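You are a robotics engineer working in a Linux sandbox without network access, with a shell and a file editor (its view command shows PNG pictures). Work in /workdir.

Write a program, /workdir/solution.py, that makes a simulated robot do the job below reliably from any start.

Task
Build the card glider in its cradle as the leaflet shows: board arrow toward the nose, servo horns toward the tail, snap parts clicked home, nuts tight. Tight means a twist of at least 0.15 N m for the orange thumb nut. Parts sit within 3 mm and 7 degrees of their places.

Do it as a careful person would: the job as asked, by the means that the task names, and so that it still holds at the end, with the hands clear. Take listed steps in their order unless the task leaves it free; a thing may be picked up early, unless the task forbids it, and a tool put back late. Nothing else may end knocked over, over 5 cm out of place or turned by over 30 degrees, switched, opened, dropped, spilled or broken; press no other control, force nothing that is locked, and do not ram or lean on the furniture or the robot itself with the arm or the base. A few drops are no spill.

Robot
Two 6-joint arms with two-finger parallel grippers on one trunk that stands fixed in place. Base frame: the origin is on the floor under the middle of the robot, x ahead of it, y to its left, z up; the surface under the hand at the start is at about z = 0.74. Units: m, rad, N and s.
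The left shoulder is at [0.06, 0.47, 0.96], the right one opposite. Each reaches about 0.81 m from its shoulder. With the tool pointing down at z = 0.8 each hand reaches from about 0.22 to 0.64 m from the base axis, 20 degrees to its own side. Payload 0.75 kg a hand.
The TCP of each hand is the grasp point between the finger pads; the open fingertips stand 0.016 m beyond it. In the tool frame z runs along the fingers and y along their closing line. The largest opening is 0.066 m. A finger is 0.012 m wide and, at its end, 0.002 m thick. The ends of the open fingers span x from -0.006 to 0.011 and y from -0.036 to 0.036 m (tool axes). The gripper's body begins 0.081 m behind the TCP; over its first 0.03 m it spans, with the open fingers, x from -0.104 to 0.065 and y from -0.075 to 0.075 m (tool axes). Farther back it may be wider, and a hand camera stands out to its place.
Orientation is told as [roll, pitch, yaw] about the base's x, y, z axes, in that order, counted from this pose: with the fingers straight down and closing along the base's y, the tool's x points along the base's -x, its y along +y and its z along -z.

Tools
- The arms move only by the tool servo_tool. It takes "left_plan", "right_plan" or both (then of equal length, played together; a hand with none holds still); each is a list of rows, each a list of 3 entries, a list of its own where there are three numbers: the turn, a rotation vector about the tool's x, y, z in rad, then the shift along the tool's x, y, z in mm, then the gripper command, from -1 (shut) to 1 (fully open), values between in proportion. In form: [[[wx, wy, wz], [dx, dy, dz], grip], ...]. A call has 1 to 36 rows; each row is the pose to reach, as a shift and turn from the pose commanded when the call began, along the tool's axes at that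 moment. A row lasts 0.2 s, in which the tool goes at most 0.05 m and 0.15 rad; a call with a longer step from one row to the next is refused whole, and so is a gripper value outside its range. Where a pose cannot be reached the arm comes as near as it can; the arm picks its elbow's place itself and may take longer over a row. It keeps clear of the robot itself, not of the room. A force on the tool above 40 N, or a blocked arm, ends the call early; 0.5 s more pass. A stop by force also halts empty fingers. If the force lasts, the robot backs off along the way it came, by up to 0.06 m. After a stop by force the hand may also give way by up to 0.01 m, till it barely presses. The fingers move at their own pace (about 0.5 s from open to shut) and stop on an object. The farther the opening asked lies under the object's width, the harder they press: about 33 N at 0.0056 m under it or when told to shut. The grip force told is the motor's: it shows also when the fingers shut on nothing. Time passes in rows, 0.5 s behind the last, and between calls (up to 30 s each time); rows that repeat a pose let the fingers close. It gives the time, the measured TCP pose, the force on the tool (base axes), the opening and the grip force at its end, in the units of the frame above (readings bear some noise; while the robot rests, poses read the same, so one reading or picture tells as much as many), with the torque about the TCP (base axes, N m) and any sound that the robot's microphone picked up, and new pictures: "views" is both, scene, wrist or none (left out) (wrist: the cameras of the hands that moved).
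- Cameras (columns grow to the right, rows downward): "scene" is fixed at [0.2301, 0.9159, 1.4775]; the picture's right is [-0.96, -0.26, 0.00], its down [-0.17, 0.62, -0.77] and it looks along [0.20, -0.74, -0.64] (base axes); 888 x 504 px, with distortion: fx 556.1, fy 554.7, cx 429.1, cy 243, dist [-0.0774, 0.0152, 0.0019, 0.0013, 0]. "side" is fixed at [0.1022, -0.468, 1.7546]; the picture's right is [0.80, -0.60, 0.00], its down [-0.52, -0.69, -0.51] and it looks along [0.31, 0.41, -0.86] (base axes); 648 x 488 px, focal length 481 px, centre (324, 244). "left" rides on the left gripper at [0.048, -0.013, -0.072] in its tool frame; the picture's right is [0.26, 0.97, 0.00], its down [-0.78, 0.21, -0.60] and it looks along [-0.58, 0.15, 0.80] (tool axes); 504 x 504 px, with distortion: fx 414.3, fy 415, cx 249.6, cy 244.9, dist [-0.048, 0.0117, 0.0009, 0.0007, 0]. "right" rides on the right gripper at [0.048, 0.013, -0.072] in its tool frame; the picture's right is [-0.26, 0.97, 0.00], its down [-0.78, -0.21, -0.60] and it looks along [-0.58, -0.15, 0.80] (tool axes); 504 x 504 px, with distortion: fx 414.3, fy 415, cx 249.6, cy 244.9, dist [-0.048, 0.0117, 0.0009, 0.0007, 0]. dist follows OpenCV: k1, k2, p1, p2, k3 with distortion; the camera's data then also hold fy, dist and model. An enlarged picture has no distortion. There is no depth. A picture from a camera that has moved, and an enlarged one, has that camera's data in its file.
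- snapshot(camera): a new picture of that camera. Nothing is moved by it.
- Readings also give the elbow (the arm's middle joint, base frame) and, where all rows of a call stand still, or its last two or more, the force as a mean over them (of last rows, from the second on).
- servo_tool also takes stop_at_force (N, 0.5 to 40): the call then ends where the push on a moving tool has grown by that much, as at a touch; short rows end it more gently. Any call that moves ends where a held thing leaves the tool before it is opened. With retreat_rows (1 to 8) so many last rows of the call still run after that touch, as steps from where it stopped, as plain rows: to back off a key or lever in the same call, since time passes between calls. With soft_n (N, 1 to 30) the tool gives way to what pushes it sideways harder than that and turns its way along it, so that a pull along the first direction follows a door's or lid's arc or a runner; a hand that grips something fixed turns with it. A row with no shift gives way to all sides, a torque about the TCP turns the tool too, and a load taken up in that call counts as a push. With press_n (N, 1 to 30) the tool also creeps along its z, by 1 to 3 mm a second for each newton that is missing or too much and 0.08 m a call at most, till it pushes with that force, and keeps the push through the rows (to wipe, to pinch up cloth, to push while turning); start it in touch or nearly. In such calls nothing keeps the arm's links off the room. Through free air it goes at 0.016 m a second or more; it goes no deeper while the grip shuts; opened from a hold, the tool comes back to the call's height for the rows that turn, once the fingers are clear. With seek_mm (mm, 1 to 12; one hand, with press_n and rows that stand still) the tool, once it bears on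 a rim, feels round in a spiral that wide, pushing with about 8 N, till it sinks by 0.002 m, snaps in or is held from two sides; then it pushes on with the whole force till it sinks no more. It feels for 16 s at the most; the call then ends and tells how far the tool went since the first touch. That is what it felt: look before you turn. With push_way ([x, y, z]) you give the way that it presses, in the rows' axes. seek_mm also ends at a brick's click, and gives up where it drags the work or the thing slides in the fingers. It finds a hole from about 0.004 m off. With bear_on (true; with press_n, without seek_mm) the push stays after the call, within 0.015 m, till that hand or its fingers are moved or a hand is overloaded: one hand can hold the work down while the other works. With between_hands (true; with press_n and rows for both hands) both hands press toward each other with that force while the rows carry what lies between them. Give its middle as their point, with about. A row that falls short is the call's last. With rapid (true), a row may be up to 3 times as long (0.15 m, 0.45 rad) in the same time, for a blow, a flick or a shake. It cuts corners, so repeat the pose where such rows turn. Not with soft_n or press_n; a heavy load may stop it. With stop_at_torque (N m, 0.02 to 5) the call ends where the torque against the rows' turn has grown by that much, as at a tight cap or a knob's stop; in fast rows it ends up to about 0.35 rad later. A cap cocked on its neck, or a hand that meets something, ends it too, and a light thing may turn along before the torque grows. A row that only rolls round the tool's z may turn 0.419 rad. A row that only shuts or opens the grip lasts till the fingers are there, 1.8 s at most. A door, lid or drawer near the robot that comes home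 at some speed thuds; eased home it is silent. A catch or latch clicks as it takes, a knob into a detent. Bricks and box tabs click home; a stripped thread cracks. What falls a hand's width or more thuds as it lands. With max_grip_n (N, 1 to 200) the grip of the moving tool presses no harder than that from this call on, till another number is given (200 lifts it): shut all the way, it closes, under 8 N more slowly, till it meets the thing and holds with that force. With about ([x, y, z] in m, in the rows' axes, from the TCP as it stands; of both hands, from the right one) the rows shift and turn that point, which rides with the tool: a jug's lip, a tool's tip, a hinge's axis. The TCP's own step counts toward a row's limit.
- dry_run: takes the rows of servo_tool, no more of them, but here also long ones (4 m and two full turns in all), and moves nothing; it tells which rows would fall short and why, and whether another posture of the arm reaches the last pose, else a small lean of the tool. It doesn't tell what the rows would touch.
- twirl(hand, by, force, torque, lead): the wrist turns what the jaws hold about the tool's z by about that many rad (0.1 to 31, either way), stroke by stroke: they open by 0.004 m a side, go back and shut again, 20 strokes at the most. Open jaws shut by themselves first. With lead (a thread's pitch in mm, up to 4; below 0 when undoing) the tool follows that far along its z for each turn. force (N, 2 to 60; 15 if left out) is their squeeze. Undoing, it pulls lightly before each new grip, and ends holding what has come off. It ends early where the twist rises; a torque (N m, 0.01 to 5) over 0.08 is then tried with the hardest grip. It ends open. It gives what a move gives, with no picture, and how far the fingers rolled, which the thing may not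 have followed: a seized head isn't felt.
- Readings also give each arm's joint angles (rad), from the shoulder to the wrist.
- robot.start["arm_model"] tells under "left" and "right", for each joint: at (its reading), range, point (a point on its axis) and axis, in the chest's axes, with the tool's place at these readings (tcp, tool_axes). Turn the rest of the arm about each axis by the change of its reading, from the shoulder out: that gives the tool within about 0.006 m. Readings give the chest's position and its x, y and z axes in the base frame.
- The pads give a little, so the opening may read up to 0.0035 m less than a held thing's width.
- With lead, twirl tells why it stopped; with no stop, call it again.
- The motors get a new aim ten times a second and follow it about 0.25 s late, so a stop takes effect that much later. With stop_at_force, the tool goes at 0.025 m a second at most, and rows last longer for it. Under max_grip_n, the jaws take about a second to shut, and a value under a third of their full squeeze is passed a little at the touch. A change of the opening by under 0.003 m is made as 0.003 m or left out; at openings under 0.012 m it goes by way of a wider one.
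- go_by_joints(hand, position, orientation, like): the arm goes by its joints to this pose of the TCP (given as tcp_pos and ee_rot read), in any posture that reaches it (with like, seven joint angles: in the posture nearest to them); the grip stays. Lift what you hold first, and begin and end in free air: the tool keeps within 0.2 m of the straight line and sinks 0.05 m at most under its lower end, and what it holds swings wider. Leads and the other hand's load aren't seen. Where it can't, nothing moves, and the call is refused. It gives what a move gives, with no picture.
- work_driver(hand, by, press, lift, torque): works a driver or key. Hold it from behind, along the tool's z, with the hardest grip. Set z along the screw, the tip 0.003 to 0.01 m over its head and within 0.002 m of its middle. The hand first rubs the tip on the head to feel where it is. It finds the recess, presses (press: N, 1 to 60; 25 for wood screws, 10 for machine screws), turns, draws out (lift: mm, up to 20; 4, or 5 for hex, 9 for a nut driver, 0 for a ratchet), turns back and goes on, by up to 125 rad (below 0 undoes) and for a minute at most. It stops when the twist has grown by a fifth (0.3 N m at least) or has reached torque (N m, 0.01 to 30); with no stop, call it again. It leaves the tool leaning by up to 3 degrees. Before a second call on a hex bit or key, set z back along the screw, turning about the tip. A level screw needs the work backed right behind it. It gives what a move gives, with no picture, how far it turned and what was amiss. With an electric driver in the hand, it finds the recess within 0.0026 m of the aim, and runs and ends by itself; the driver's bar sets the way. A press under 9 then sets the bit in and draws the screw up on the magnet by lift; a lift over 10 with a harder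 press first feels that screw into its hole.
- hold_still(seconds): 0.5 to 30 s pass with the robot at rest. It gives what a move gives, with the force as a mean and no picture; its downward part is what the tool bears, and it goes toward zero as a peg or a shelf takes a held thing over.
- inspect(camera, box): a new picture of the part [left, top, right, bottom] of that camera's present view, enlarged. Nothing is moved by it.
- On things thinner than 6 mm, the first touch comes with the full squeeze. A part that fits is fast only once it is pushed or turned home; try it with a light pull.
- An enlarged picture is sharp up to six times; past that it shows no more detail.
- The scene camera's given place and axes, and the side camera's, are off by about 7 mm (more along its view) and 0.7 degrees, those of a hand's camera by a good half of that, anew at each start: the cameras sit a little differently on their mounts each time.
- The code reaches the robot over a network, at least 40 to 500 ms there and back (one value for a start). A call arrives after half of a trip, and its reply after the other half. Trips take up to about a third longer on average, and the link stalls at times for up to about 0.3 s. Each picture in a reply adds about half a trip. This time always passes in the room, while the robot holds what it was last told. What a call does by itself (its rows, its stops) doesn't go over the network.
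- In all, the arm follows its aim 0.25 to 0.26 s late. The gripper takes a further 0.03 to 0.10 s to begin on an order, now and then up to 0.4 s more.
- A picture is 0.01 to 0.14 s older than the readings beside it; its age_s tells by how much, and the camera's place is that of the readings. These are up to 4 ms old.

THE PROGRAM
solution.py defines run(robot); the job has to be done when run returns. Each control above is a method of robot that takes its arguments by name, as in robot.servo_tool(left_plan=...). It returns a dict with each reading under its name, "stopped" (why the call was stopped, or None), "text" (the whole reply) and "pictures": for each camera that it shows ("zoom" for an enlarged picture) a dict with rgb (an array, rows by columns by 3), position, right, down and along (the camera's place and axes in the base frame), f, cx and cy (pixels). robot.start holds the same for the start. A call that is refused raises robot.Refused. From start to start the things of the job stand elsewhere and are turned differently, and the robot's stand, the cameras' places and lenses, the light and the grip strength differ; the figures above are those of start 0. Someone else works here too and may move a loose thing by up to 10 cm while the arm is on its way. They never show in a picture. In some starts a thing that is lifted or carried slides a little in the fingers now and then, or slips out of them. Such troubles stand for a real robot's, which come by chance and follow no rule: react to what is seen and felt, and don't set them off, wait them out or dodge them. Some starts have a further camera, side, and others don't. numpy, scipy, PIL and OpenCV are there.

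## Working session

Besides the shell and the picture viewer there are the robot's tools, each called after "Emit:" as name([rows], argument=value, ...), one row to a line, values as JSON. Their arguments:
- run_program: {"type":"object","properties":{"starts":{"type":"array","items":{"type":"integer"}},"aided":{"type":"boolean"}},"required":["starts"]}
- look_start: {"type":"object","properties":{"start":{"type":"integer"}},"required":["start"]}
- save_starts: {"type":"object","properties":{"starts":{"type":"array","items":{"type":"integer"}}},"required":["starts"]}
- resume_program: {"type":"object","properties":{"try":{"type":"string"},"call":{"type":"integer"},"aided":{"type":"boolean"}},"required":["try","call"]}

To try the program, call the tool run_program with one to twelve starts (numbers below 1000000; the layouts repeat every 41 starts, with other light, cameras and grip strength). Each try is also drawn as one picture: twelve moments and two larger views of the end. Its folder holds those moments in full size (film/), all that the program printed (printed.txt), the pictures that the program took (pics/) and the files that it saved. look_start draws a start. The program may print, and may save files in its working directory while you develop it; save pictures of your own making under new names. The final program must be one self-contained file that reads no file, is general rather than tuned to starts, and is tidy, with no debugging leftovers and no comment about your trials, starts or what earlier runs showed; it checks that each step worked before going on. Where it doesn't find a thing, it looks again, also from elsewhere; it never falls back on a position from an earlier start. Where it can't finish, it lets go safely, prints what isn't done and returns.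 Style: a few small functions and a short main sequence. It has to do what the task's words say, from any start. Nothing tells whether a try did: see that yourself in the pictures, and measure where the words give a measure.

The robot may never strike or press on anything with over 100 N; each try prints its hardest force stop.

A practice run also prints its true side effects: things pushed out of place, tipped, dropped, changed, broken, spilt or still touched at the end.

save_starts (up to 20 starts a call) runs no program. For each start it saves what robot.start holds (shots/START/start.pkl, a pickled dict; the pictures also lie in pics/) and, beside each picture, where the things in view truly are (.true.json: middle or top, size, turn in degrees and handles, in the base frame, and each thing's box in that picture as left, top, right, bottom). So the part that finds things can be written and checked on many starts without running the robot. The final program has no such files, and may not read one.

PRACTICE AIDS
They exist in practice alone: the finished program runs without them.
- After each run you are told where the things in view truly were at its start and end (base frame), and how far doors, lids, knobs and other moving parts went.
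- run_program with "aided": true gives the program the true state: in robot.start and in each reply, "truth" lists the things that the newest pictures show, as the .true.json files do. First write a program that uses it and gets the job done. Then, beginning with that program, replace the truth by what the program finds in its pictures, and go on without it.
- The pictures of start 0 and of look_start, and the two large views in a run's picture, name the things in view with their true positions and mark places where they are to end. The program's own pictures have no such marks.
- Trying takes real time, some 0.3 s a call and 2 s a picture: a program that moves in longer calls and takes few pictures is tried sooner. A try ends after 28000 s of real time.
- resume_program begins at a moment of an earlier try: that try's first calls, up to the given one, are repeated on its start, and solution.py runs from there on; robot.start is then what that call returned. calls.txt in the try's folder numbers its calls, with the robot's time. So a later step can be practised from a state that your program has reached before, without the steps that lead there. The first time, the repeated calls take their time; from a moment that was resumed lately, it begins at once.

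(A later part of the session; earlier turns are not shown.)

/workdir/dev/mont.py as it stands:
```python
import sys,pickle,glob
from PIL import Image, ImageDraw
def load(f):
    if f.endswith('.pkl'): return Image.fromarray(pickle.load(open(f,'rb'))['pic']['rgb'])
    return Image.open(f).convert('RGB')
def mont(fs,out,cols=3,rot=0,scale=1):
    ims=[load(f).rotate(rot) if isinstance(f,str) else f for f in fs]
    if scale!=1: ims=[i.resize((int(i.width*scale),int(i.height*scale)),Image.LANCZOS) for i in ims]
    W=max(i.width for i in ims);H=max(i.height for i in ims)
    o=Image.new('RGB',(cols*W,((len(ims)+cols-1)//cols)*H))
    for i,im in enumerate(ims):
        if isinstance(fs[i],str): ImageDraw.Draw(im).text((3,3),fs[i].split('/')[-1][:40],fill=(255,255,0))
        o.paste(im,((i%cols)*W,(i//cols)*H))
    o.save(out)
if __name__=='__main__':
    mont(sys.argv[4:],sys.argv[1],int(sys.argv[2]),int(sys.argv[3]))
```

```bash
cd /workdir; cat src/10* src/11*; ls dev; cat dev/hooks.py 2>/dev/null | head -150
```

```text
# ---------------------------------------------------------------- tightening a nut

NUT_POINT = np.array([0, 0, 10.0])
SEATED_TWIST, TIGHT_TWIST = 0.16, 0.33


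def nut_stroke(bench, nut, things):
    """The arm and its tool poses for the easiest stroke; a hand that has to lean swings round the nut's axis."""
    options = []
    for arm, lean, flip in itertools.product(bench.arms, (0, 10, 15, 20, 25, 30, 35, 40), (0, np.pi)):
        grasp = shift(z=14) @ spin(y=lean * DEG) @ spin(z=flip) @ DOWN @ pose(-NUT_POINT)
        tools = np.array([nut @ spin(z=-7.5 * DEG * i) @ grasp for i in range(73)])
        strain, roll = arm.strain(tools), arm.joints_for(tools)[:, 5]
        for span in (slice(first, first + (13 if lean else 25)) for first in range(48)):
            if strain[span].max() < np.inf and np.ptp(roll[span]) < 4:
                options.append((strain[span].max() + lean / 8 + abs(roll[span].mean()) / 10, arm, tools[span]))
    for _, arm, tools in sorted(options, key=lambda option: option[0]):
        if min(hand_room(things, tool, 42) for tool in tools[::3]) > 0:
            return arm, tools
    raise Trouble('no hand can turn the nut')


def twist(arm):
    """The twist (N m) that the hand exerts, from its torque reading and from how far its last joint is held back."""
    return (STIFFNESS[5] * (arm.aim - arm.joints)[5] / 1000 - arm.torque @ arm.tool[:3, 2]) / 2


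class Leg:
    """A piece of a stroke that is done over and over, and learns how far ahead each joint has to aim."""

    def __init__(self, arm, tools):
        self.arm, self.end, self.path = arm, tools[-1], arm.joints_for(tools)
        last_step = self.path[-1] - self.path[-3]
        self.lead = np.where(abs(last_step) > 0.002, -LAG[(last_step > 0).astype(int), range(6)], arm.aim - arm.joints)

    def go(self, skip=0):
        """Does the piece; gives how far the hand ended from the nut's axis."""
        self.arm.glide(self.path[1 + skip:] + self.lead)
        miss = apart(self.end, self.arm.tool, NUT_POINT)
        log('   leg', miss, 'twist', twist(self.arm), DEV['last'][self.arm.side + '_force'], DEV['last'][self.arm.side + '_ft_torque'])  #D
        if norm(miss[:3] * (1, 1, 0.6)) > 1 and twist(self.arm) < SEATED_TWIST:
            self.lead[:5] += 0.6 * (self.path[-1] - self.arm.joints)[:5]
        return norm(miss[:2])


def pull_tight(arm, leg):
    """Turns on in small steps; tells whether the twist got high enough."""
    for start, end in zip(leg.path, leg.path[1:]):
        for joints in np.linspace(start, end, 4)[1:]:
            arm.move(joints + leg.lead, 1.0, 2)
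            log('   tight', twist(arm), apart(leg.end, arm.tool, NUT_POINT), DEV['last'][arm.side + '_ft_torque'], arm.opening)  #D
            if twist(arm) > TIGHT_TWIST:
                return True
    return False


def tighten(bench, part):
    """Runs a nut down its stud, stroke by stroke, and pulls it tight."""
    things, nut = bench.things(but=part), bench.cradle @ part.where
    arm, tools = nut_stroke(bench, nut, things)
    log('stroke', arm.side, len(tools), np.arccos(-tools[0, 2, 2]) / DEG, arm.joints_for(tools[0]), arm.joints_for(tools[-1]))  #D
    arm.set_grip(WIDEST)
    travel(bench, arm, shift(z=35) @ tools[0])
    picture = arm.look()
    fit = Fit(picture, part.shape, nut @ shift(z=4), doubt((2.5, 2.5, 4), 0.5), bench.around(picture, but=part), (30, 12, 5))
    log('nut', fit.score, gap(nut, fit.where))  #D
    show(picture, [(part.shape, fit.where)], bench.around(picture, but=part), 'nut')  #D
    if fit.score < 0.5:
        raise Trouble('the nut is not on its stud')
    tools = shift(*(fit.where - nut)[:2, 3]) @ tools
    arm.grip = 42
    arm.follow(arm.line(tools[0]), 0.3)
    legs, back = [Leg(arm, tools[i:i + 7]) for i in range(0, len(tools) - 1, 6)], Leg(arm, tools[::-1])
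    for leg in [*legs, back] * (1 if len(legs) > 2 else 3):
        leg.go()
    seated = False
    for _ in range(80 // len(legs)):
        arm.set_grip(0, max_grip_n=25 if seated else 12)
        if abs(arm.opening - 22.5) > 3:
            raise Trouble('the fingers missed the nut')
        if seated and pull_tight(arm, legs[0]):
            return let_go(arm, 42)
        for done, leg in enumerate(legs[:1] if seated else legs, 1):
            seated = (not seated and leg.go() > 4) or twist(arm) > SEATED_TWIST
            if seated:
                break
        arm.set_grip(42)
        back.go(6 * (len(legs) - done))
    raise Trouble('the nut does not get tight')


# ---------------------------------------------------------------- the job


def search(bench, sides, enough):
    """Looks over the whole table, from one side after another, until enough() holds."""
    for side, arm in itertools.product(sides, bench.arms):
        if not enough():
            survey(bench, arm, side)


def recover(bench):
    """After a mishap: lifts the working hand clear, puts down what it holds and looks around for what is lost."""
    for arm in bench.arms:
        if arm.parked:
            continue
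        place = np.r_[arm.tool[:2, 3], TABLE_Z]
        if arm.tool[2, 3] < TABLE_Z + 110:
            arm.grip = arm.grip if arm.held else max(arm.grip, min(arm.opening + 10, WIDEST))
            arm.follow(arm.line(shift(z=40) @ arm.tool), 0.4)
        if arm.held:
            put_away(bench, arm)
        arm.grip = WIDEST
        for side in (0, 60, -60):
            if bench.missing():
                sight_parts(bench, view(bench, arm, place, 330, side))


def persist(bench, tries, action, *arguments):
    """Does an action, and starts it over after each mishap."""
    for left in reversed(range(tries)):
        try:
            if left < tries - 1:
                recover(bench)
            return action(bench, *arguments)
        except (Trouble, bench.robot.Refused) as trouble:
            log('TROUBLE', trouble)  #D
            checkpoint(bench, 'trouble')  #D
            if not left:
                raise Trouble(str(trouble)) from trouble


def choose(bench, kind, seat, in_view):
    """A loose part of this kind, freshly looked at, and its stations on the way to the seat."""
    def candidates():
        return [part for part in bench.loose if part.kind == kind]

    search(bench, (0, 50, -50), candidates)
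    parts = candidates()
    if len(parts) > 1:
        parts.sort(key=lambda part: total_cost(plan(bench, part, twins(kind, seat), (), in_view)))
    for part in parts:
        inspect(bench, part)
        stations = plan_to_seat(bench, part, seat, in_view)
        log('PLAN', kind, *['| %s w%d o%d c%.1f lean %.0f at %s' % (s.arm.side, s.grasp.width, s.opening, s.cost, np.arccos(-s.tool[2, 2]) / DEG, s.where[:2, 3].round()) for s in stations])  #D
        if stations:
            return part, stations
    raise Trouble(f'no {kind} is within reach')


def fit(bench, kind, base, place):
    """One step of the leaflet: brings a part to its seat, if need be by way of the table."""
    for _ in range(5):
        frame = base_pose(bench, base)
        part, stations = choose(bench, kind, frame @ shift(*place), carry(frame, (0, 0, 20)))
        take(bench, part, stations[0])
        if len(stations) == 2:
            return check_seated(bench, stations[1].arm, part, base, put_in(bench, stations[1], base))
        set_down(bench, stations[1])
        checkpoint(bench, 'set down')  #D
    raise Trouble(f'the {kind} cannot be brought to its seat')


def get_ready(bench):
    for arm in bench.arms:
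        persist(bench, 2, calibrate, arm)
        persist(bench, 2, survey, arm)
    persist(bench, 2, search, (45, -45), lambda: not bench.missing())
    log('LOOSE', 'missing', bench.missing(), [(p.kind, truth_error(p, DEV['all'])) for p in bench.loose if truth_error(p, DEV['all']) is not None and abs(truth_error(p, DEV['all'])).max() > 8])  #D


def clear_hands(bench):
    for arm in bench.arms:
        if arm.held:
            put_away(bench, arm)
        park(bench, arm)


def run(robot):
    bench, left = Bench(robot), list(STEPS)
    try:
        get_ready(bench)
        while left:
            checkpoint(bench, left[0][0])  #D
            persist(bench, 5, fit, *left[0])
            if left[0][0] == 'nut':
                persist(bench, 3, tighten, bench.fitted[-1])
            left.pop(0)
    except Trouble as trouble:
        print(f'Stopped: {trouble}.')
    try:
        persist(bench, 3, clear_hands)
    except Trouble as trouble:
        print(f'The hands could not be cleared: {trouble}.')
    print('Not done: ' + ', '.join(step[0] for step in left) if left else 'The glider is built.')
__pycache__
ba0.py
base.py
build.py
c1.py
c2.py
c3.py
c4.py
c5.py
cam.py
drv.py
env.py
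fg.py
fg2.py
fg3.py
g1.py
g2.py
g3.py
geo.py
h1.py
hooks.py
lib.py
lib2.py
m
m_a.py
m_b.py
m_c.py
m_j.py
m_j2.py
m_j3.py
m_k.py
m_n.py
m_n2.py
m_survey.py
mont.py
orth.py
py
st1.py
sub.py

# ---- dev hooks
import pickle, time, copy, sys, os
from PIL import Image
np.set_printoptions(linewidth=220, suppress=True, precision=2)
DEV = {'calls': 0, 'pics': 0, 'clock': 0.0, 't0': time.time(), 'save': True, 'truth': None, 'shows': True, 'all': []}
def fmt(x):
    if isinstance(x, np.ndarray) and x.shape == (6,): return '[%.2f %.2f %.2f | %.2f %.2f %.2f]' % tuple(np.r_[x[:3], x[3:] / DEG])
    if isinstance(x, (float, np.floating)): return '%.2f' % x
    return str(x)
def log(*a): print('%4d p%03d %5.0fs' % (DEV['calls'], DEV['pics'] - 1, DEV['clock']), *map(fmt, a), flush=True, file=LOG)
LOG = open('log.txt', 'a') if '/runs/' in os.getcwd() else sys.stdout
def overlay(picture, scene, others, k=2):
    im = cv2.resize(picture.rgb, None, fx=k, fy=k, interpolation=cv2.INTER_CUBIC)
    for i, (sh, w) in enumerate(scene):
        e = Edges(picture, sh, w, scene[:i] + scene[i + 1:] + [o for o in others if not any(o[0] is s[0] and norm(o[1][:3, 3] - s[1][:3, 3]) < 12 for s in scene)], 4)
        for u in e.at: cv2.circle(im, tuple(int(x) for x in np.round(((u + 0.5) * k - 0.5) * 8)), 8, [(255, 0, 0), (255, 255, 0), (0, 255, 255), (255, 0, 255)][i % 4], -1, cv2.LINE_AA, 3)
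    return Image.fromarray(im).rotate(180)
def show(picture, scene, others, tag):
    if DEV['shows']:
        os.makedirs('ov', exist_ok=True); overlay(picture, scene, others).save('ov/p%03d_%s.jpg' % (picture.number, tag.replace(' ', '_')), quality=85)
_pinit = Picture.__init__
def _pic(self, data, arm):
    _pinit(self, data, arm); self.rgb = np.asarray(data['rgb'], np.uint8); self.number = DEV['pics']; DEV['pics'] += 1
    if DEV['save']:
        os.makedirs('rec', exist_ok=True)
        d = dict(data); d['rgb'] = cv2.imencode('.png', self.rgb)[1]
        pickle.dump({'data': d, 'side': arm.side, 'state': dump_state(DEV['bench'])}, open('rec/p%03d.pkl' % self.number, 'wb'))
Picture.__init__ = _pic
class Spy:
    def __init__(s, robot): s.r = robot; s.start = robot.start; s.Refused = robot.Refused
    def __getattr__(s, name):
        def call(**kw):
            r = getattr(s.r, name)(**kw); DEV['calls'] += 1; DEV['clock'] = r.get('clock', DEV['clock']); DEV['last'] = r
            if r.get('truth'): DEV['truth'] = r['truth']; DEV['all'] = [t for t in DEV['all'] if not any(t['name'] == o['name'] and norm(np.subtract(t['centre'], o['centre'])) < 0.01 for o in r['truth'])] + r['truth']
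            extra = [l for l in r['text'].split('\n') if l and not l.startswith(('clock', 'left_', 'right_', 'chest', 'pictures', 'truth', 'stops so far', 'taken')) and 'joints allow a turn' not in l]
            if extra or r.get('stopped'): log('   >>', name, r.get('stopped'), ' / '.join(l for l in extra if l != r.get('stopped'))[:400])
            return r
        return call
def dump_part(p): return None if p is None else {k: v for k, v in p.__dict__.items() if k != 'shape'}
def load_part(d):
    if d is None: return None
    p = Part.__new__(Part); p.__dict__.update(d); p.shape = SHAPES[p.kind]; return p
def dump_state(b):
    return copy.deepcopy({'cal': b.calibration.__dict__, 'loose': [dump_part(p) for p in b.loose], 'fitted': [dump_part(p) for p in b.fitted],
            'rest': {k: v for k, v in b.__dict__.items() if k not in ('robot', 'calibration', 'arms', 'loose', 'fitted')},
            'arms': [{k: (dump_part(v) if k == 'held' else v) for k, v in a.__dict__.items() if k not in ('robot', 'calibration', 'grasp')} | {'grasp': a.grasp and a.grasp.__dict__} for a in b.arms],
            'dev': {k: DEV[k] for k in ('calls', 'pics', 'truth')}})
def load_state(d, robot=None):
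    d = copy.deepcopy(d); b = Bench.__new__(Bench); b.robot = robot; b.calibration = Calibration(); b.calibration.__dict__.update(d['cal']); b.__dict__.update(d['rest'])
    b.loose, b.fitted = [load_part(p) for p in d['loose']], [load_part(p) for p in d['fitted']]; b.arms = []
    for s in d['arms']:
        a = Arm.__new__(Arm); a.__dict__.update(s); a.held = load_part(a.held); a.robot = robot; g = s.get('grasp'); a.grasp = g and Grasp.__new__(Grasp); g and a.grasp.__dict__.update(g); a.calibration = b.calibration; b.arms.append(a)
    DEV.update(d['dev']); DEV['bench'] = b
    return b
def checkpoint(b, tag=''):
    os.makedirs('ck', exist_ok=True); pickle.dump(dump_state(b), open('ck/c%d.pkl' % DEV['calls'], 'wb')); log('CHECKPOINT', tag, 'real %.0f cpu %.0f' % (time.time() - DEV['t0'], time.process_time()))
_binit = Bench.__init__
def _bench(self, robot):
    _binit(self, Spy(robot)); DEV['bench'] = self; DEV['truth'] = robot.start.get('truth')
Bench.__init__ = _bench
def load_pic(f):
    d = pickle.load(open(f, 'rb')); b = load_state(d['state']); d['data']['rgb'] = cv2.imdecode(d['data']['rgb'], 1); DEV['save'] = False
    return b, Picture(d['data'], b.arms[d['side'] == 'right'])
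NAMES = {'glider control board': 'board', 'glider receiver': 'receiver', 'glider battery': 'battery', 'glider tail boom': 'boom', 'glider servo': 'servo', 'card tailplane': 'tailplane', 'card tail fin': 'fin', 'left card wing': 'left wing', 'right card wing': 'right wing', 'orange thumb nut': 'nut', 'clear glider hatch': 'hatch', 'glider nose': 'nose'}
def truth_error(p, truth):
    ts = [t for t in truth if NAMES.get(t['name']) == p.kind]
    if not ts: return None
    t = min(ts, key=lambda t: norm(1000 * np.array(t['centre']) - p.middle)); m = 360 / SYMMETRY.get(p.kind, 1)
    return np.r_[p.middle - 1000 * np.array(t['centre']), (np.arctan2(p.where[1, 0], p.where[0, 0]) / DEG - t['yaw'] + m / 2) % m - m / 2, np.arccos(np.clip(p.where[2, 2], -1, 1)) / DEG - t['tilt']]

_play = Arm.play
TRACE = open('trace.pkl', 'ab') if '/runs/' in os.getcwd() else None
def _traced(self, aims, views='none', **options):
    before, was = self.joints, self.aim; r = _play(self, aims, views, **options)
    if TRACE: pickle.dump({'call': DEV['calls'], 'side': self.side, 'was': was, 'aims': np.array(aims), 'before': before, 'joints': self.joints, 'q': r[self.side + '_joint angles'], 'F': r[self.side + '_force'], 'T': r[self.side + '_ft_torque'], 'clock': r['clock'], 'opt': options, 'w': self.opening, 'tag': DEV.get('tag')}, TRACE); TRACE.flush()
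    return r
Arm.play = _traced
def load_trace(run):
    out = []; f = open(f'/workdir/runs/{run}/trace.pkl', 'rb')
    while True:
        try: out.append(pickle.load(f))
        except EOFError: return out
def resume(robot, run, call):
    return load_state(pickle.load(open(f'/workdir/runs/{run}/ck/c{call}.pkl', 'rb')), Spy(robot))

_run = run
def run(robot):
    import traceback
    try: _run(robot)
    except Exception: log(traceback.format_exc()); print('CRASH')
    checkpoint(DEV['bench'], 'end')
```

```bash
cd /workdir; cat dev/env.py dev/build.py dev/sub.py dev/py; for i in 0 1 2 3 4 5; do echo "== $i"; grep -E "TROUBLE|Traceback|Error" runs/023_start$i/log.txt | cut -c1-150 | head -20; done
```

```text
import sys,glob,os,json
for _k in ('OMP_NUM_THREADS','OPENBLAS_NUM_THREADS'): os.environ[_k]='1'
sys.path.insert(0,'/workdir/dev')
from build import source
from mont import mont
open('/workdir/tmp/_dev.py','w').write(source(True)+open('/workdir/dev/hooks.py').read())
exec(compile(open('/workdir/tmp/_dev.py').read(),'/workdir/tmp/_dev.py','exec'))
def truth_of(start): 
    out=[]
    for f in sorted(glob.glob(f'/workdir/shots/{start%41}/pics/*.true.json')):
        for t in json.load(open(f))['things']:
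            if not any(t['name']==o['name'] and t['centre']==o['centre'] for o in out): out.append(t)
    return out
class Refused(Exception): pass
class Fake:
    """kinematic stand-in"""
    Refused=Refused
    def __init__(s,start=0):
        s.start=pickle.load(open(f'/workdir/shots/{start}/start.pkl','rb')); s.r=dict(s.start); s.r['text']=''; s.t=0
    def go_by_joints(s,**kw): return s.r
    def servo_tool(s,views='none',**kw):
        for h in ('left','right'):
            if h+'_plan' in kw:
                rows=kw[h+'_plan']; w,d,g=rows[-1]; s.t+=0.5+0.2*len(rows)
                prev=np.eye(4)
                for w_,d_,_ in rows:
                    P=nudge(np.r_[d_,w_]); e=gap(prev,P); assert norm(e[:3])<=50 and norm(e[3:])<=0.15,e; prev=P
                P=pose(1000*np.array(s.r[h+'_tcp_pos']),Rotation.from_euler('xyz',s.r[h+'_ee_rot']).as_matrix())@DOWN@nudge(np.r_[d,w])@inv(DOWN)
                s.r=dict(s.r); s.r[h+'_tcp_pos']=P[:3,3]/1000; s.r[h+'_ee_rot']=Rotation.from_matrix(P[:3,:3]).as_euler('xyz'); s.r[h+'_gripper_width']=(g+1)*0.033; s.r['clock']=s.t
        return s.r
def truth_bench(st,sign=1):
    b=Bench(Fake(st)); c=pickle.load(open('/workdir/tmp/cradles.pkl','rb'))[st]; l=pickle.load(open('/workdir/tmp/leaflets.pkl','rb'))[st]
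    if st==23: l=(c[0]+230,c[1]+20,0)
    b.calibration.state[:3]=c; b.cradle_found=True; b.leaflet=shift(l[0],l[1],740)@spin(z=l[2])
    for t in truth_of(st):
        k=NAMES.get(t['name'])
        if k and not any(p.kind==k and norm(p.middle[:2]-1000*np.array(t['centre'][:2]))<5 for p in b.loose):
            roll=t['tilt']*sign if t['tilt']>45 else 0
            b.loose.append(Part(k,lying(SHAPES[k],1000*np.array(t['centre']),t['yaw']*DEG,spin(x=roll*DEG))))
    return b
"""usage: build.py [devmain]  -> solution.py (final when no argument)"""
import sys,glob,re
def source(dev):
    s=''.join(open(f).read() for f in sorted(glob.glob('/workdir/src/*.py')))
    if not dev: s=''.join(l for l in s.splitlines(True) if not l.rstrip().endswith('#D'))
    return s
if __name__=='__main__':
    dev=len(sys.argv)>1
    s=source(dev)
    if dev:
        s="import os\nfor _k in ('OMP_NUM_THREADS','OPENBLAS_NUM_THREADS'): os.environ[_k]='1'\n"+s+open('/workdir/dev/hooks.py').read()
        if sys.argv[1]!='-': s+=open(sys.argv[1]).read()
    open('/workdir/solution.py','w').write(s.rstrip()+'\n'); compile(s,'solution.py','exec'); print(len(s.splitlines()),'lines')
def sub(f,a,b,n=1):
    f=f if '/' in f else __import__('glob').glob(f'/workdir/src/{f}_*.py')[0]
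    s=open(f).read(); assert s.count(a)>=1,(f,a); assert n==0 or s.count(a)==n,(f,a,s.count(a)); open(f,'w').write(s.replace(a,b))
def between(f,a,b,new):
    """replace from the start of a up to (not including) b"""
    f=f if '/' in f else __import__('glob').glob(f'/workdir/src/{f}_*.py')[0]
    s=open(f).read(); assert s.count(a)==1,(f,a,s.count(a)); i=s.index(a); j=s.index(b,i+1) if b else len(s); open(f,'w').write(s[:i]+new+s[j:])
#!/bin/bash
ulimit -v 2500000
PYTHONPATH=$PYTHONPATH:/workdir/dev exec python "$@"
== 0
 139 p040   300s TROUBLE the battery slipped out of the fingers
 159 p046   362s TROUBLE the fingers missed the battery
 170 p050   389s TROUBLE the battery is not where it was
 510 p136  1091s TROUBLE no servo is within reach
 557 p158  1193s TROUBLE the servo is not where it was
 640 p197  1373s TROUBLE no servo is within reach
 724 p236  1555s TROUBLE no servo is within reach
 808 p275  1733s TROUBLE no servo is within reach
== 1
  50 p021   158s TROUBLE no board is within reach
  53 p022   174s TROUBLE no board is within reach
 361 p083   792s TROUBLE no clear way for the left arm
 363 p084   798s TROUBLE no clear way for the left arm
 365 p085   804s TROUBLE no clear way for the left arm
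 367 p086   810s TROUBLE no clear way for the left arm
 369 p087   816s TROUBLE no clear way for the left arm
== 2
== 3
 187 p048   396s TROUBLE the boom sits badly in the fingers
 216 p051   448s TROUBLE the fingers missed the boom
 234 p054   484s TROUBLE the fingers missed the boom
 685 p141  1286s TROUBLE the right wing is not where it was
 775 p159  1445s TROUBLE the left arm was stopped on its way
 784 p160  1462s TROUBLE the left arm was stopped on its way
 788 p161  1469s TROUBLE the nut is not on its stud
== 4
 235 p054   503s TROUBLE the boom slipped out of the fingers
 242 p057   520s TROUBLE the boom is not where it was
 325 p096   723s TROUBLE no boom is within reach
 329 p098   734s TROUBLE the boom is not where it was
 406 p128   912s TROUBLE the fingers missed the boom
== 5
  72 p030   202s TROUBLE the board sits badly in the fingers
 508 p113   963s TROUBLE no clear way for the left arm
 648 p130  1210s TROUBLE the fin does not go into its seat
1029 p171  1958s TROUBLE the nut sits badly in the fingers
1041 p172  1980s TROUBLE the nut is not where it was
1126 p211  2154s TROUBLE no nut is within reach
1210 p250  2320s TROUBLE no nut is within reach
1294 p289  2488s TROUBLE no nut is within reach
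```

```bash
cd /workdir; cat tmp/t17.py; grep -vE "^start" tmp/plan_all.txt | awk '{n=gsub(/\|/,"|"); print $2, n}' | sort | uniq -c | head -60; grep -E "^start" tmp/plan_all.txt | grep -v "\[\]"
```

```text
from env import *
DEV['shows']=False
def desc(s): return '| %s w%d c%.1f k%.0f l%.0f'%(s.arm.side[0],s.grasp.width,s.cost,norm(gap(s.where@s.grasp.tool,s.tool)[3:])/DEG,np.arccos(-s.tool[2,2])/DEG)
for st in range(int(sys.argv[1]),int(sys.argv[2])):
    b=truth_bench(st,1 if st%2 else -1); print('start',st,'missing',b.missing(),flush=True)
    for k,base,at in STEPS:
        frame=base_pose(b,base); seat=frame@shift(*at); iv=carry(frame,(0,0,20)); t=time.time()
        ps=[p for p in b.loose if p.kind==k]
        if len(ps)>1: ps.sort(key=lambda p: total_cost(plan(b,p,twins(k,seat),(),iv)))
        m=[]
        for p in ps:
            m=plan_to_seat(b,p,seat,iv)
            if m: break
        if ps:
            col=min(clearance(b.things(but=p),carry(shift(z=z)@p.where,p.shape.points)).min() for z in (10,25,40,55,70))
            print(' ',st,k,'NONE' if not m else '','%.1fs'%(time.time()-t),p.middle[:2].round(),'col %.0f'%col,*map(desc,m),flush=True)
            b.loose.remove(p)
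        b.fitted.append(Part(k,inv(b.cradle)@seat))
      1 battery 0
     25 battery 2
      4 battery 4
     19 board 2
     11 board 4
     16 boom 2
     11 boom 4
      3 boom 6
      1 fin 2
     17 fin 4
     12 fin 6
     29 hatch 2
      7 left 2
     19 left 4
      4 left 6
     26 nose 2
      3 nose 4
     59 nut 2
      1 receiver 0
     26 receiver 2
      3 receiver 4
     28 right 2
      2 right 4
    118 servo 2
      2 servo 4
     30 tailplane 2
```

```bash
cd /workdir; grep -n -A12 "def covered" tmp/src_run023/04_see.py; grep -n -B1 -A6 "def clear" tmp/src_run023/04_see.py; grep -n -A28 "^def match" tmp/src_run023/04_see.py; ls tmp/*.py | tr '\n' ' '; ls runs
```

```text
49:    def covered(self, things, margin):
50-        """The pixels that these things take up, and those within `margin` pixels of them."""
51-        grid = pixel_grid((2, 2), self.size - 1, 4)
52-        met = trace(things, self.eye, self.rays(grid.reshape(-1, 2)))[1].reshape(grid.shape[:2]) > 0
53-        return self.enlarged(cv2.dilate(met.astype(np.uint8), np.ones((margin // 2 + 1,) * 2)))
54-
55-    @cached_property
56-    def clear(self):
57-        return np.pad(~self.covered(self.hand, 4)[1:-1, 1:-1], 1)
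58-
59-    @cached_property
60-    def likeness(self):
61-        """For each colour, how surely each pixel has it rather than the table's or a better fitting one."""
55-    @cached_property
56:    def clear(self):
57-        return np.pad(~self.covered(self.hand, 4)[1:-1, 1:-1], 1)
58-
59-    @cached_property
60-    def likeness(self):
61-        """For each colour, how surely each pixel has it rather than the table's or a better fitting one."""
62-        red, green, blue = np.moveaxis(np.log(self.smooth + 6), 2, 0)
75:def match(picture, shape, where, reach, clear):
76-    """Slides the shape over the `clear` pixels by up to `reach` mm: how well its colours agree at best, and where."""
77-    middle = carry(where, shape.middle)
78-    scale = picture.focal[0] / norm(middle - picture.eye)
79-    step = max(1, int(scale * shape.radius / 18))
80-    most = min(int(reach * scale / step), 20) * step
81-    outline = np.clip(picture.pixels(carry(where, shape.corners)), -150, picture.size + 150).astype(int)
82-    low, high = outline.min(0) - 3 * step, outline.max(0) + 3 * step
83-    grid, field = pixel_grid(low, high, step), pixel_grid(low - most, high + most, step).astype(np.float32)
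84-    colour = trace([(shape, where)], picture.eye, picture.rays(grid.reshape(-1, 2)))[1].reshape(grid.shape[:2])
85-    near = (cv2.dilate((colour > 0).astype(np.uint8), np.ones((5, 5))) > 0) & (colour != list(TINTS).index('hole'))
86-    if not near.any():
87-        return 0.0, where
88-    seen = cv2.remap(clear.view(np.uint8), field, None, cv2.INTER_NEAREST).astype(np.float32)
89-    agreement, weights, shown = 0, 0, 0
90-    for tint in np.unique(colour[near]):
91-        members = (near & (colour == tint)).astype(np.float32)
92-        agreed = cv2.remap(picture.likeness[tint], field, None, cv2.INTER_NEAREST) * seen
93-        agreed, counted = (cv2.matchTemplate(values, members, cv2.TM_CCORR) for values in (agreed, seen))
94-        weight = np.sqrt(members.sum())
95-        agreement, weights, shown = agreement + weight * np.log((agreed + 0.3) / (counted + 1)), weights + weight, shown + counted
96-    score = np.exp(agreement / weights) * np.minimum(shown / near.sum() / 0.6, 1)
97-    lag = np.array(np.unravel_index(score.argmax(), score.shape))[::-1] * step - most
98-    return float(score.max()), pose(picture.on_level(picture.pixels(middle) + lag, middle[2]) - middle) @ where
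99-
100-
101-class Edges:
102-    """The visible edge points of a shape in a picture, and the edges that the picture has across each of them."""
103-
tmp/_dev.py tmp/cr.py tmp/cr2.py tmp/stats.py tmp/t1.py tmp/t10.py tmp/t11.py tmp/t12.py tmp/t13.py tmp/t14.py tmp/t15.py tmp/t16.py tmp/t17.py tmp/t18.py tmp/t19.py tmp/t2.py tmp/t20.py tmp/t21.py tmp/t22.py tmp/t3.py tmp/t4.py tmp/t5.py tmp/t6.py tmp/t7.py tmp/t8.py tmp/t9.py tmp/top.py 003_start0
004_start0
005_start0
006_start0
007_start1
008_start0
008_start1
009_start0
009_start1
009_start2
009_start3
010_start0
010_start1
010_start2
010_start3
010_start4
010_start5
011_start0
011_start3
012_start3
013_start3
014_start3
015_start3
015_start5
016_start3
017_start3
018_start1
018_start2
018_start3
018_start4
018_start5
018_start6
018_start7
018_start8
019_start2
020_start2
021_start2
022_start1
023_start0
023_start1
023_start2
023_start3
023_start4
023_start5
```

```bash
cd /workdir; grep -E "col (-[0-9]+|[0-3]) " tmp/plan_all.txt | cut -c1-170; grep -E "c([6-9]|[1-9][0-9])\.[0-9]" tmp/plan_all.txt | cut -c1-170; tail -2 tmp/plan_all.txt
```

```text
  0 receiver  0.8s [310.  12.] col -0 | l w34 c0.0 k0 l0 | l w34 c0.0 k0 l0
  0 boom  4.2s [410. 332.] col 2 | l w32 c1.1 k0 l37 | l w32 c1.7 k0 l45 | l w28 c0.2 k0 l8 | l w28 c0.2 k0 l0
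  0 servo  10.6s [558.  81.] col 2 | l w13 c11.6 k27 l26 | l w13 c1.2 k0 l23
  0 servo  4.8s [568.   9.] col 3 | r w13 c6.7 k18 l39 | r w13 c1.1 k0 l38 | l w13 c0.0 k0 l0 | l w13 c0.0 k0 l0
  1 servo  1.8s [432. 282.] col 3 | l w13 c0.7 k0 l30 | l w13 c1.5 k0 l30
  2 fin  11.0s [334. 132.] col 2 | l w14 c2.8 k13 l11 | l w14 c0.2 k0 l7 | l w44 c1.6 k0 l45 | l w44 c1.7 k0 l45 | l w18 c0.2 k0 l8 | l w18 c0.0 k0 l0
  5 servo  0.5s [423. 289.] col 2 | l w13 c0.2 k0 l15 | l w13 c0.7 k0 l15
  5 fin  6.7s [352. 299.] col 1 | l w44 c0.0 k0 l7 | l w44 c0.0 k0 l7 | l w44 c1.6 k0 l45 | l w44 c1.7 k0 l45 | l w18 c0.2 k0 l8 | l w18 c0.0 k0 l0
  7 fin  6.2s [538. 309.] col -1 | l w44 c0.0 k0 l2 | l w44 c0.0 k0 l7 | l w44 c1.6 k0 l45 | l w44 c1.7 k0 l45 | l w18 c0.2 k0 l8 | l w18 c0.0 k0 l0
  10 fin  7.2s [317. 138.] col 1 | l w44 c0.0 k0 l1 | l w44 c0.0 k0 l0 | l w44 c1.6 k0 l45 | l w44 c8.3 k0 l53
  11 boom  2.9s [620. 360.] col 2 | l w32 c5.3 k18 l39 | l w32 c1.7 k0 l45 | l w28 c0.2 k0 l8 | l w28 c0.2 k0 l0
  11 servo  0.6s [594. 256.] col -0 | l w13 c0.4 k0 l8 | l w13 c0.2 k0 l8
  13 fin  7.2s [473. 285.] col -1 | l w44 c0.0 k0 l2 | l w44 c0.0 k0 l7 | l w44 c1.6 k0 l45 | l w44 c1.7 k0 l45 | l w18 c0.2 k0 l8 | l w18 c0.0 k0 l0
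  13 nut  35.5s [300. -51.] col 2 | r w24 c0.8 k0 l15 | r w24 c0.6 k0 l15
  14 receiver  5.6s [377.   4.] col 3 | l w34 c3.0 k13 l13 | l w34 c0.0 k0 l0
  14 left wing  2.5s [565. -76.] col 2 | r w28 c0.8 k0 l15 | r w28 c0.2 k0 l15 | l w60 c1.3 k0 l23 | l w60 c2.1 k0 l23
  15 servo  4.7s [388. 225.] col 3 | l w13 c0.0 k0 l0 | l w13 c0.1 k0 l0
  16 nut  47.5s [302. -48.] col 0 | r w24 c2.3 k0 l15 | r w24 c0.7 k0 l15
  17 boom  3.4s [452. 227.] col 2 | l w32 c1.1 k0 l38 | l w32 c1.7 k0 l45 | l w28 c0.3 k0 l11 | l w28 c0.3 k0 l8
  17 left wing  0.2s [ 577. -155.] col 2 | r w60 c2.1 k0 l23 | r w60 c1.1 k0 l23
  18 servo  1.7s [248. -34.] col 3 | l w13 c1.7 k12 l0 | l w13 c0.1 k0 l0
  19 servo  0.9s [348. 274.] col 2 | l w13 c0.0 k0 l0 | l w13 c0.3 k0 l0
  20 boom  0.2s [470. 309.] col 2 | l w28 c0.0 k0 l8 | l w28 c0.3 k0 l8
  21 servo  1.1s [526. 127.] col 2 | l w13 c0.2 k0 l15 | l w13 c0.4 k0 l15
  22 tailplane  0.1s [374. 491.] col 2 | l w22 c0.0 k0 l8 | l w22 c0.9 k0 l8
  24 fin  10.3s [387. 300.] col 0 | l w44 c0.7 k0 l30 | l w44 c0.4 k0 l23 | l w44 c1.6 k0 l45 | l w44 c1.7 k0 l45 | l w18 c0.2 k0 l8 | l w18 c0.0 k0 l0
  25 boom  0.2s [436. 409.] col 2 | l w28 c0.0 k0 l0 | l w28 c0.2 k0 l0
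  25 servo  0.7s [522. 310.] col 3 | l w13 c0.2 k0 l15 | l w13 c0.9 k0 l15
  25 right wing  0.5s [344. -47.] col 2 | l w60 c1.0 k0 l8 | l w60 c0.1 k0 l8
  25 nut  25.4s [270.  67.] col 0 | l w24 c1.8 k12 l8 | l w24 c0.3 k0 l8
  27 receiver  8.6s [575.   9.] col 2 | r w20 c11.1 k27 l46 | r w20 c1.7 k0 l45 | l w34 c0.0 k0 l8 | l w34 c0.1 k0 l8
  29 nut  52.8s [285.  77.] col -0 | l w24 c4.7 k18 l20 | l w24 c0.6 k0 l15
  30 board  9.3s [325. 202.] col 2 | l w48 c0.0 k0 l0 | l w48 c0.0 k0 l0 | l w40 c0.0 k0 l0 | l w40 c0.1 k0 l0
  30 battery  0.8s [284.  44.] col 3 | l w30 c0.0 k0 l0 | l w30 c0.2 k0 l0
  30 fin  5.4s [212. 350.] col -6 | l w44 c8.3 k27 l47 | l w44 c1.7 k0 l45 | l w18 c0.2 k0 l8 | l w18 c0.0 k0 l0
  33 servo  0.6s [443. 390.] col 3 | l w13 c0.0 k0 l0 | l w13 c0.1 k0 l0
  33 servo  0.2s [239.  83.] col 3 | l w13 c0.0 k0 l0 | l w13 c0.0 k0 l0
  0 servo  10.6s [558.  81.] col 2 | l w13 c11.6 k27 l26 | l w13 c1.2 k0 l23
  0 servo  4.8s [568.   9.] col 3 | r w13 c6.7 k18 l39 | r w13 c1.1 k0 l38 | l w13 c0.0 k0 l0 | l w13 c0.0 k0 l0
  5 board  3.2s [622. -55.] col 23 | r w40 c8.3 k24 l38 | r w40 c1.1 k0 l37 | r w40 c0.4 k0 l23 | r w40 c1.0 k0 l23
  8 battery  4.2s [ 668. -259.] col 100 | r w30 c6.8 k27 l32 | r w30 c3.0 k0 l30
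  10 fin  7.2s [317. 138.] col 1 | l w44 c0.0 k0 l1 | l w44 c0.0 k0 l0 | l w44 c1.6 k0 l45 | l w44 c8.3 k0 l53
  11 left wing  1.7s [ 541. -228.] col 30 | r w60 c1.5 k0 l38 | r w60 c10.1 k0 l38
  12 receiver  11.6s [571.  16.] col 26 | l w20 c6.7 k18 l32 | l w20 c0.7 k0 l30 | l w34 c0.4 k0 l23 | l w34 c0.9 k0 l23
  19 fin  5.5s [507. 281.] col 4 | l w44 c0.2 k0 l1 | l w44 c0.0 k0 l0 | l w44 c1.6 k0 l45 | l w44 c6.7 k0 l53
  20 servo  0.2s [631.  74.] col 42 | l w13 c6.2 k18 l39 | l w13 c2.3 k0 l38
  21 battery  3.6s [ 393. -180.] col 41 | r w30 c1.0 k0 l30 | r w30 c8.5 k0 l30
  21 left wing  8.9s [530. -28.] col 11 | l w28 c7.8 k24 l15 | l w28 c0.2 k0 l15 | l w60 c0.4 k0 l8 | l w60 c0.2 k0 l8
  22 receiver  0.5s [734. 517.] col 26 | l w34 c6.1 k18 l32 | l w34 c1.9 k0 l30
  23 fin  5.4s [244. 474.] col 25 | l w44 c0.4 k0 l23 | l w44 c0.4 k0 l23 | l w44 c1.6 k0 l45 | l w44 c6.2 k0 l53
  27 receiver  8.6s [575.   9.] col 2 | r w20 c11.1 k27 l46 | r w20 c1.7 k0 l45 | l w34 c0.0 k0 l8 | l w34 c0.1 k0 l8
  30 fin  5.4s [212. 350.] col -6 | l w44 c8.3 k27 l47 | l w44 c1.7 k0 l45 | l w18 c0.2 k0 l8 | l w18 c0.0 k0 l0
  31 receiver  1.9s [620.  -8.] col 9 | l w20 c10.7 k18 l46 | l w20 c1.7 k0 l45 | l w34 c0.4 k0 l23 | l w34 c0.9 k0 l23
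  33 fin  6.8s [225. 278.] col 7 | l w44 c0.2 k0 l16 | l w44 c0.2 k0 l15 | l w44 c1.6 k0 l45 | l w44 c6.7 k0 l53
  33 left wing  3.6s [506. -54.] col 7 | l w60 c7.3 k0 l30 | l w60 c2.5 k0 l30
  33 left wing  3.6s [506. -54.] col 7 | l w60 c7.3 k0 l30 | l w60 c2.5 k0 l30
  33 right wing  0.1s [ 346. -120.] col 42 | l w60 c4.8 k0 l45 | l w60 c3.6 k0 l45
```

```bash
cd /workdir; cat runs/023_start*/log.txt | grep FINAL | cut -c18- | sort | awk '{print}' | cut -c1-130
```

```text
FINAL battery 0.46 0.51 [-0.20 -0.93 0.42 | 0.86 0.62 -0.10] [-1.34 0.43 1.94 | 0.72 3.73 -0.07]
FINAL battery 0.52 0.54 [-0.29 -0.58 1.29 | 0.11 0.95 -0.41] [-0.37 -0.78 1.66 | -0.28 1.01 -0.32]
FINAL battery 0.55 0.55 [-0.20 0.26 0.18 | 1.34 0.99 0.08] [-0.38 0.28 0.23 | 1.41 1.48 0.12]
FINAL battery 0.56 0.56 [0.49 -0.39 0.32 | -0.95 -0.91 0.26] [0.63 -0.37 0.37 | -0.95 -1.33 0.29]
FINAL battery 0.57 0.59 [0.16 0.15 0.82 | -0.27 -0.79 -0.20] [0.61 0.57 1.46 | 0.79 -1.83 -0.40]
FINAL battery 0.72 0.71 [-0.20 0.19 -0.18 | 0.36 0.12 0.37] [-0.20 0.23 -0.22 | 0.67 0.15 0.41]
FINAL board 0.67 0.67 [0.12 0.03 -0.08 | -0.17 0.12 0.30] [0.12 0.03 -0.07 | -0.19 0.14 0.30]
FINAL board 0.71 0.71 [0.04 -0.04 0.14 | 0.00 -0.11 0.25] [0.04 -0.03 0.17 | 0.02 -0.11 0.26]
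FINAL board 0.77 0.77 [-0.02 -0.02 -0.18 | -0.01 0.35 -0.99] [-0.02 -0.02 -0.20 | -0.02 0.39 -1.00]
FINAL board 0.82 0.82 [-0.11 -0.31 -0.12 | -0.22 0.07 0.63] [-0.11 -0.31 -0.13 | -0.24 0.08 0.64]
FINAL board 0.82 0.82 [0.27 0.07 -0.01 | -0.23 0.09 0.87] [0.27 0.07 -0.01 | -0.23 0.11 0.87]
FINAL board 0.83 0.83 [0.06 -0.01 -0.02 | -0.07 0.03 0.28] [0.06 -0.01 -0.02 | -0.07 0.03 0.27]
FINAL boom 0.70 0.70 [0.02 -0.12 0.22 | -0.02 0.15 0.16] [-0.46 -0.42 1.67 | 0.21 0.87 0.37]
FINAL boom 0.77 0.77 [-0.03 -0.27 0.31 | -0.02 0.10 -0.05] [-0.14 -0.38 0.63 | -0.16 0.29 -0.02]
FINAL boom 0.81 0.81 [-0.04 -0.25 0.38 | 0.16 0.18 0.26] [-0.11 -0.31 0.61 | 0.09 0.33 0.29]
FINAL boom 0.81 0.81 [0.18 0.20 -0.12 | -0.14 0.18 0.03] [0.18 0.18 -0.12 | -0.19 0.18 0.03]
FINAL boom 0.82 0.82 [-0.06 0.04 0.37 | 0.06 0.10 -0.10] [-0.17 -0.06 0.73 | -0.08 0.33 -0.07]
FINAL fin 0.44 0.57 [1.85 0.89 0.77 | -2.71 -1.04 0.29] [1.29 0.76 2.54 | -3.17 -1.53 0.16]
FINAL fin 0.61 0.63 [-0.18 0.08 -1.91 | -0.02 -0.77 -0.02] [-0.08 0.08 -2.40 | -0.09 -0.58 -0.12]
FINAL fin 0.63 0.63 [0.17 0.09 0.11 | -0.58 0.11 0.70] [0.17 0.09 0.14 | -0.59 0.09 0.72]
FINAL hatch 0.38 0.39 [0.17 -0.38 -1.02 | 1.11 -0.14 -0.09] [-0.20 0.79 6.90 | 1.17 -0.15 -0.11]
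FINAL left wing 0.83 0.84 [-0.47 0.52 0.18 | 1.34 -0.37 0.05] [-0.47 0.53 0.20 | 1.41 -0.44 0.05]
FINAL left wing 0.83 0.84 [-1.10 -0.15 0.41 | 0.59 -0.61 0.34] [-1.10 -0.16 0.46 | 0.58 -0.68 0.34]
FINAL left wing 0.85 0.85 [0.34 0.40 -0.26 | 0.46 -0.37 0.11] [0.34 0.41 -0.30 | 0.53 -0.43 0.12]
FINAL nose 0.70 0.70 [-0.17 -0.42 0.98 | -0.51 1.32 0.20] [-0.18 -0.52 1.02 | -0.83 1.46 0.33]
FINAL nut 0.70 0.71 [-0.20 0.28 0.38 | 0.02 -0.35 0.33] [-0.19 0.37 0.89 | 0.16 -0.65 1.72]
FINAL nut 0.71 0.71 [-0.41 0.14 0.13 | 0.29 -0.11 0.09] [-0.44 0.15 0.21 | 0.32 -0.14 0.39]
FINAL nut 0.71 0.74 [-0.41 0.24 0.23 | 0.03 0.13 0.38] [-0.42 0.32 0.64 | 0.24 -0.15 3.06]
FINAL nut 0.74 0.74 [-0.13 -0.20 0.23 | 0.19 0.01 -0.08] [-0.28 -0.15 0.56 | 0.43 0.37 -0.26]
FINAL receiver 0.44 0.46 [0.32 -0.34 0.35 | 1.69 -0.43 -0.50] [0.12 -0.55 4.99 | 1.64 3.24 -0.24]
FINAL receiver 0.55 0.54 [-0.40 0.52 0.49 | 0.66 0.10 -0.03] [-0.15 0.79 0.98 | 1.51 -0.19 -0.32]
FINAL receiver 0.59 0.61 [-0.71 0.02 1.35 | 0.14 0.64 0.08] [-1.14 -0.29 2.01 | -0.68 1.10 -0.26]
FINAL receiver 0.61 0.62 [0.76 0.32 1.46 | -0.58 -0.54 0.42] [0.02 0.79 3.42 | 0.66 5.29 0.17]
FINAL receiver 0.63 0.65 [0.46 -0.17 0.84 | -0.34 -0.60 0.08] [0.97 0.19 1.48 | 0.58 -1.08 -0.46]
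FINAL receiver 0.63 0.67 [-1.17 -0.37 1.26 | 0.62 0.74 0.59] [-1.58 -0.54 1.74 | 0.29 1.13 0.37]
FINAL right wing 0.74 0.74 [-0.48 0.35 0.03 | 0.07 0.04 0.12] [-0.49 0.35 0.03 | 0.08 0.06 0.14]
FINAL right wing 0.76 0.76 [-0.03 0.57 -0.09 | -0.43 -0.19 -0.14] [-0.03 0.57 -0.10 | -0.47 -0.22 -0.16]
FINAL right wing 0.87 0.87 [-0.36 0.61 -0.44 | -0.65 -0.64 -0.02] [-0.35 0.63 -0.51 | -0.64 -0.80 -0.05]
FINAL servo 0.45 0.45 [-0.25 -0.11 -0.41 | 0.18 0.10 -0.10] [-0.30 -0.19 -0.87 | 0.13 0.11 -0.08]
FINAL servo 0.49 0.48 [-0.27 -0.12 -0.47 | 0.50 -0.06 -0.16] [-0.28 -0.09 -0.70 | 0.65 -0.37 -0.19]
FINAL servo 0.49 0.48 [0.83 0.16 0.63 | 0.14 -1.26 0.21] [0.60 0.06 1.09 | 0.04 -1.27 0.26]
FINAL servo 0.49 0.51 [-0.09 0.01 0.16 | 0.07 0.43 0.31] [0.17 -0.20 3.30 | 0.26 -1.51 -0.02]
FINAL servo 0.51 0.54 [0.30 -0.25 0.59 | -1.12 -0.06 0.25] [0.72 -0.53 4.13 | -0.85 -2.81 -0.12]
FINAL servo 0.52 0.52 [-0.50 -0.05 -0.01 | 0.56 0.97 0.04] [-0.99 0.04 1.51 | 0.27 2.32 -0.06]
FINAL servo 0.52 0.52 [0.18 -0.16 0.35 | -0.04 -0.14 0.00] [0.10 -0.19 0.58 | -0.02 -0.19 -0.05]
FINAL servo 0.52 0.52 [0.32 0.31 0.30 | -0.27 0.10 -0.08] [0.26 0.29 0.59 | -0.28 0.09 -0.02]
FINAL servo 0.52 0.52 [0.40 -0.13 -0.39 | 0.10 -1.20 -0.24] [0.41 -0.11 -0.79 | 0.26 -1.54 -0.25]
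FINAL servo 0.53 0.54 [0.21 -0.33 0.58 | -0.29 -0.23 -0.05] [0.09 -0.37 1.11 | -0.25 -0.50 -0.11]
FINAL servo 0.53 0.55 [0.37 -0.22 1.18 | -0.42 -0.81 -0.03] [-0.03 -0.29 1.88 | -0.38 -0.70 -0.06]
FINAL servo 0.56 0.51 [0.14 0.30 -0.14 | -0.15 0.36 0.37] [0.03 -0.12 0.05 | -0.84 0.53 0.40]
FINAL servo 0.56 0.55 [-0.17 -0.25 0.17 | -0.35 0.17 0.08] [-0.20 -0.20 0.36 | -0.21 0.17 0.05]
FINAL servo 0.56 0.57 [-0.14 -0.06 -0.31 | 0.10 -0.76 0.51] [0.04 -0.04 -0.21 | 0.12 -0.94 0.55]
FINAL servo 0.56 0.57 [0.15 0.29 0.14 | 0.25 -1.19 -0.03] [0.55 0.38 0.39 | 0.42 -2.17 -0.01]
FINAL servo 0.56 0.57 [0.20 -0.05 0.46 | -0.70 0.34 0.06] [0.04 -0.22 1.26 | -0.85 0.29 0.03]
FINAL servo 0.58 0.58 [0.10 -0.30 -0.31 | 0.05 0.05 0.15] [0.11 -0.32 -0.48 | 0.06 0.02 0.16]
FINAL servo 0.60 0.60 [0.38 0.29 -0.24 | -0.00 0.24 -0.00] [0.30 0.24 -0.51 | -0.02 0.39 -0.05]
FINAL tailplane 0.79 0.79 [0.58 0.20 -0.89 | -0.20 -0.37 -0.05] [0.57 0.19 -0.94 | -0.17 -0.32 -0.06]
FINAL tailplane 0.80 0.80 [0.51 0.10 -0.02 | 0.13 -0.04 -0.15] [0.53 0.10 -0.05 | 0.11 -0.03 -0.16]
FINAL tailplane 0.82 0.84 [0.97 0.77 -0.78 | 0.82 -0.60 -0.07] [1.07 0.81 -0.92 | 0.88 -0.67 -0.03]
```

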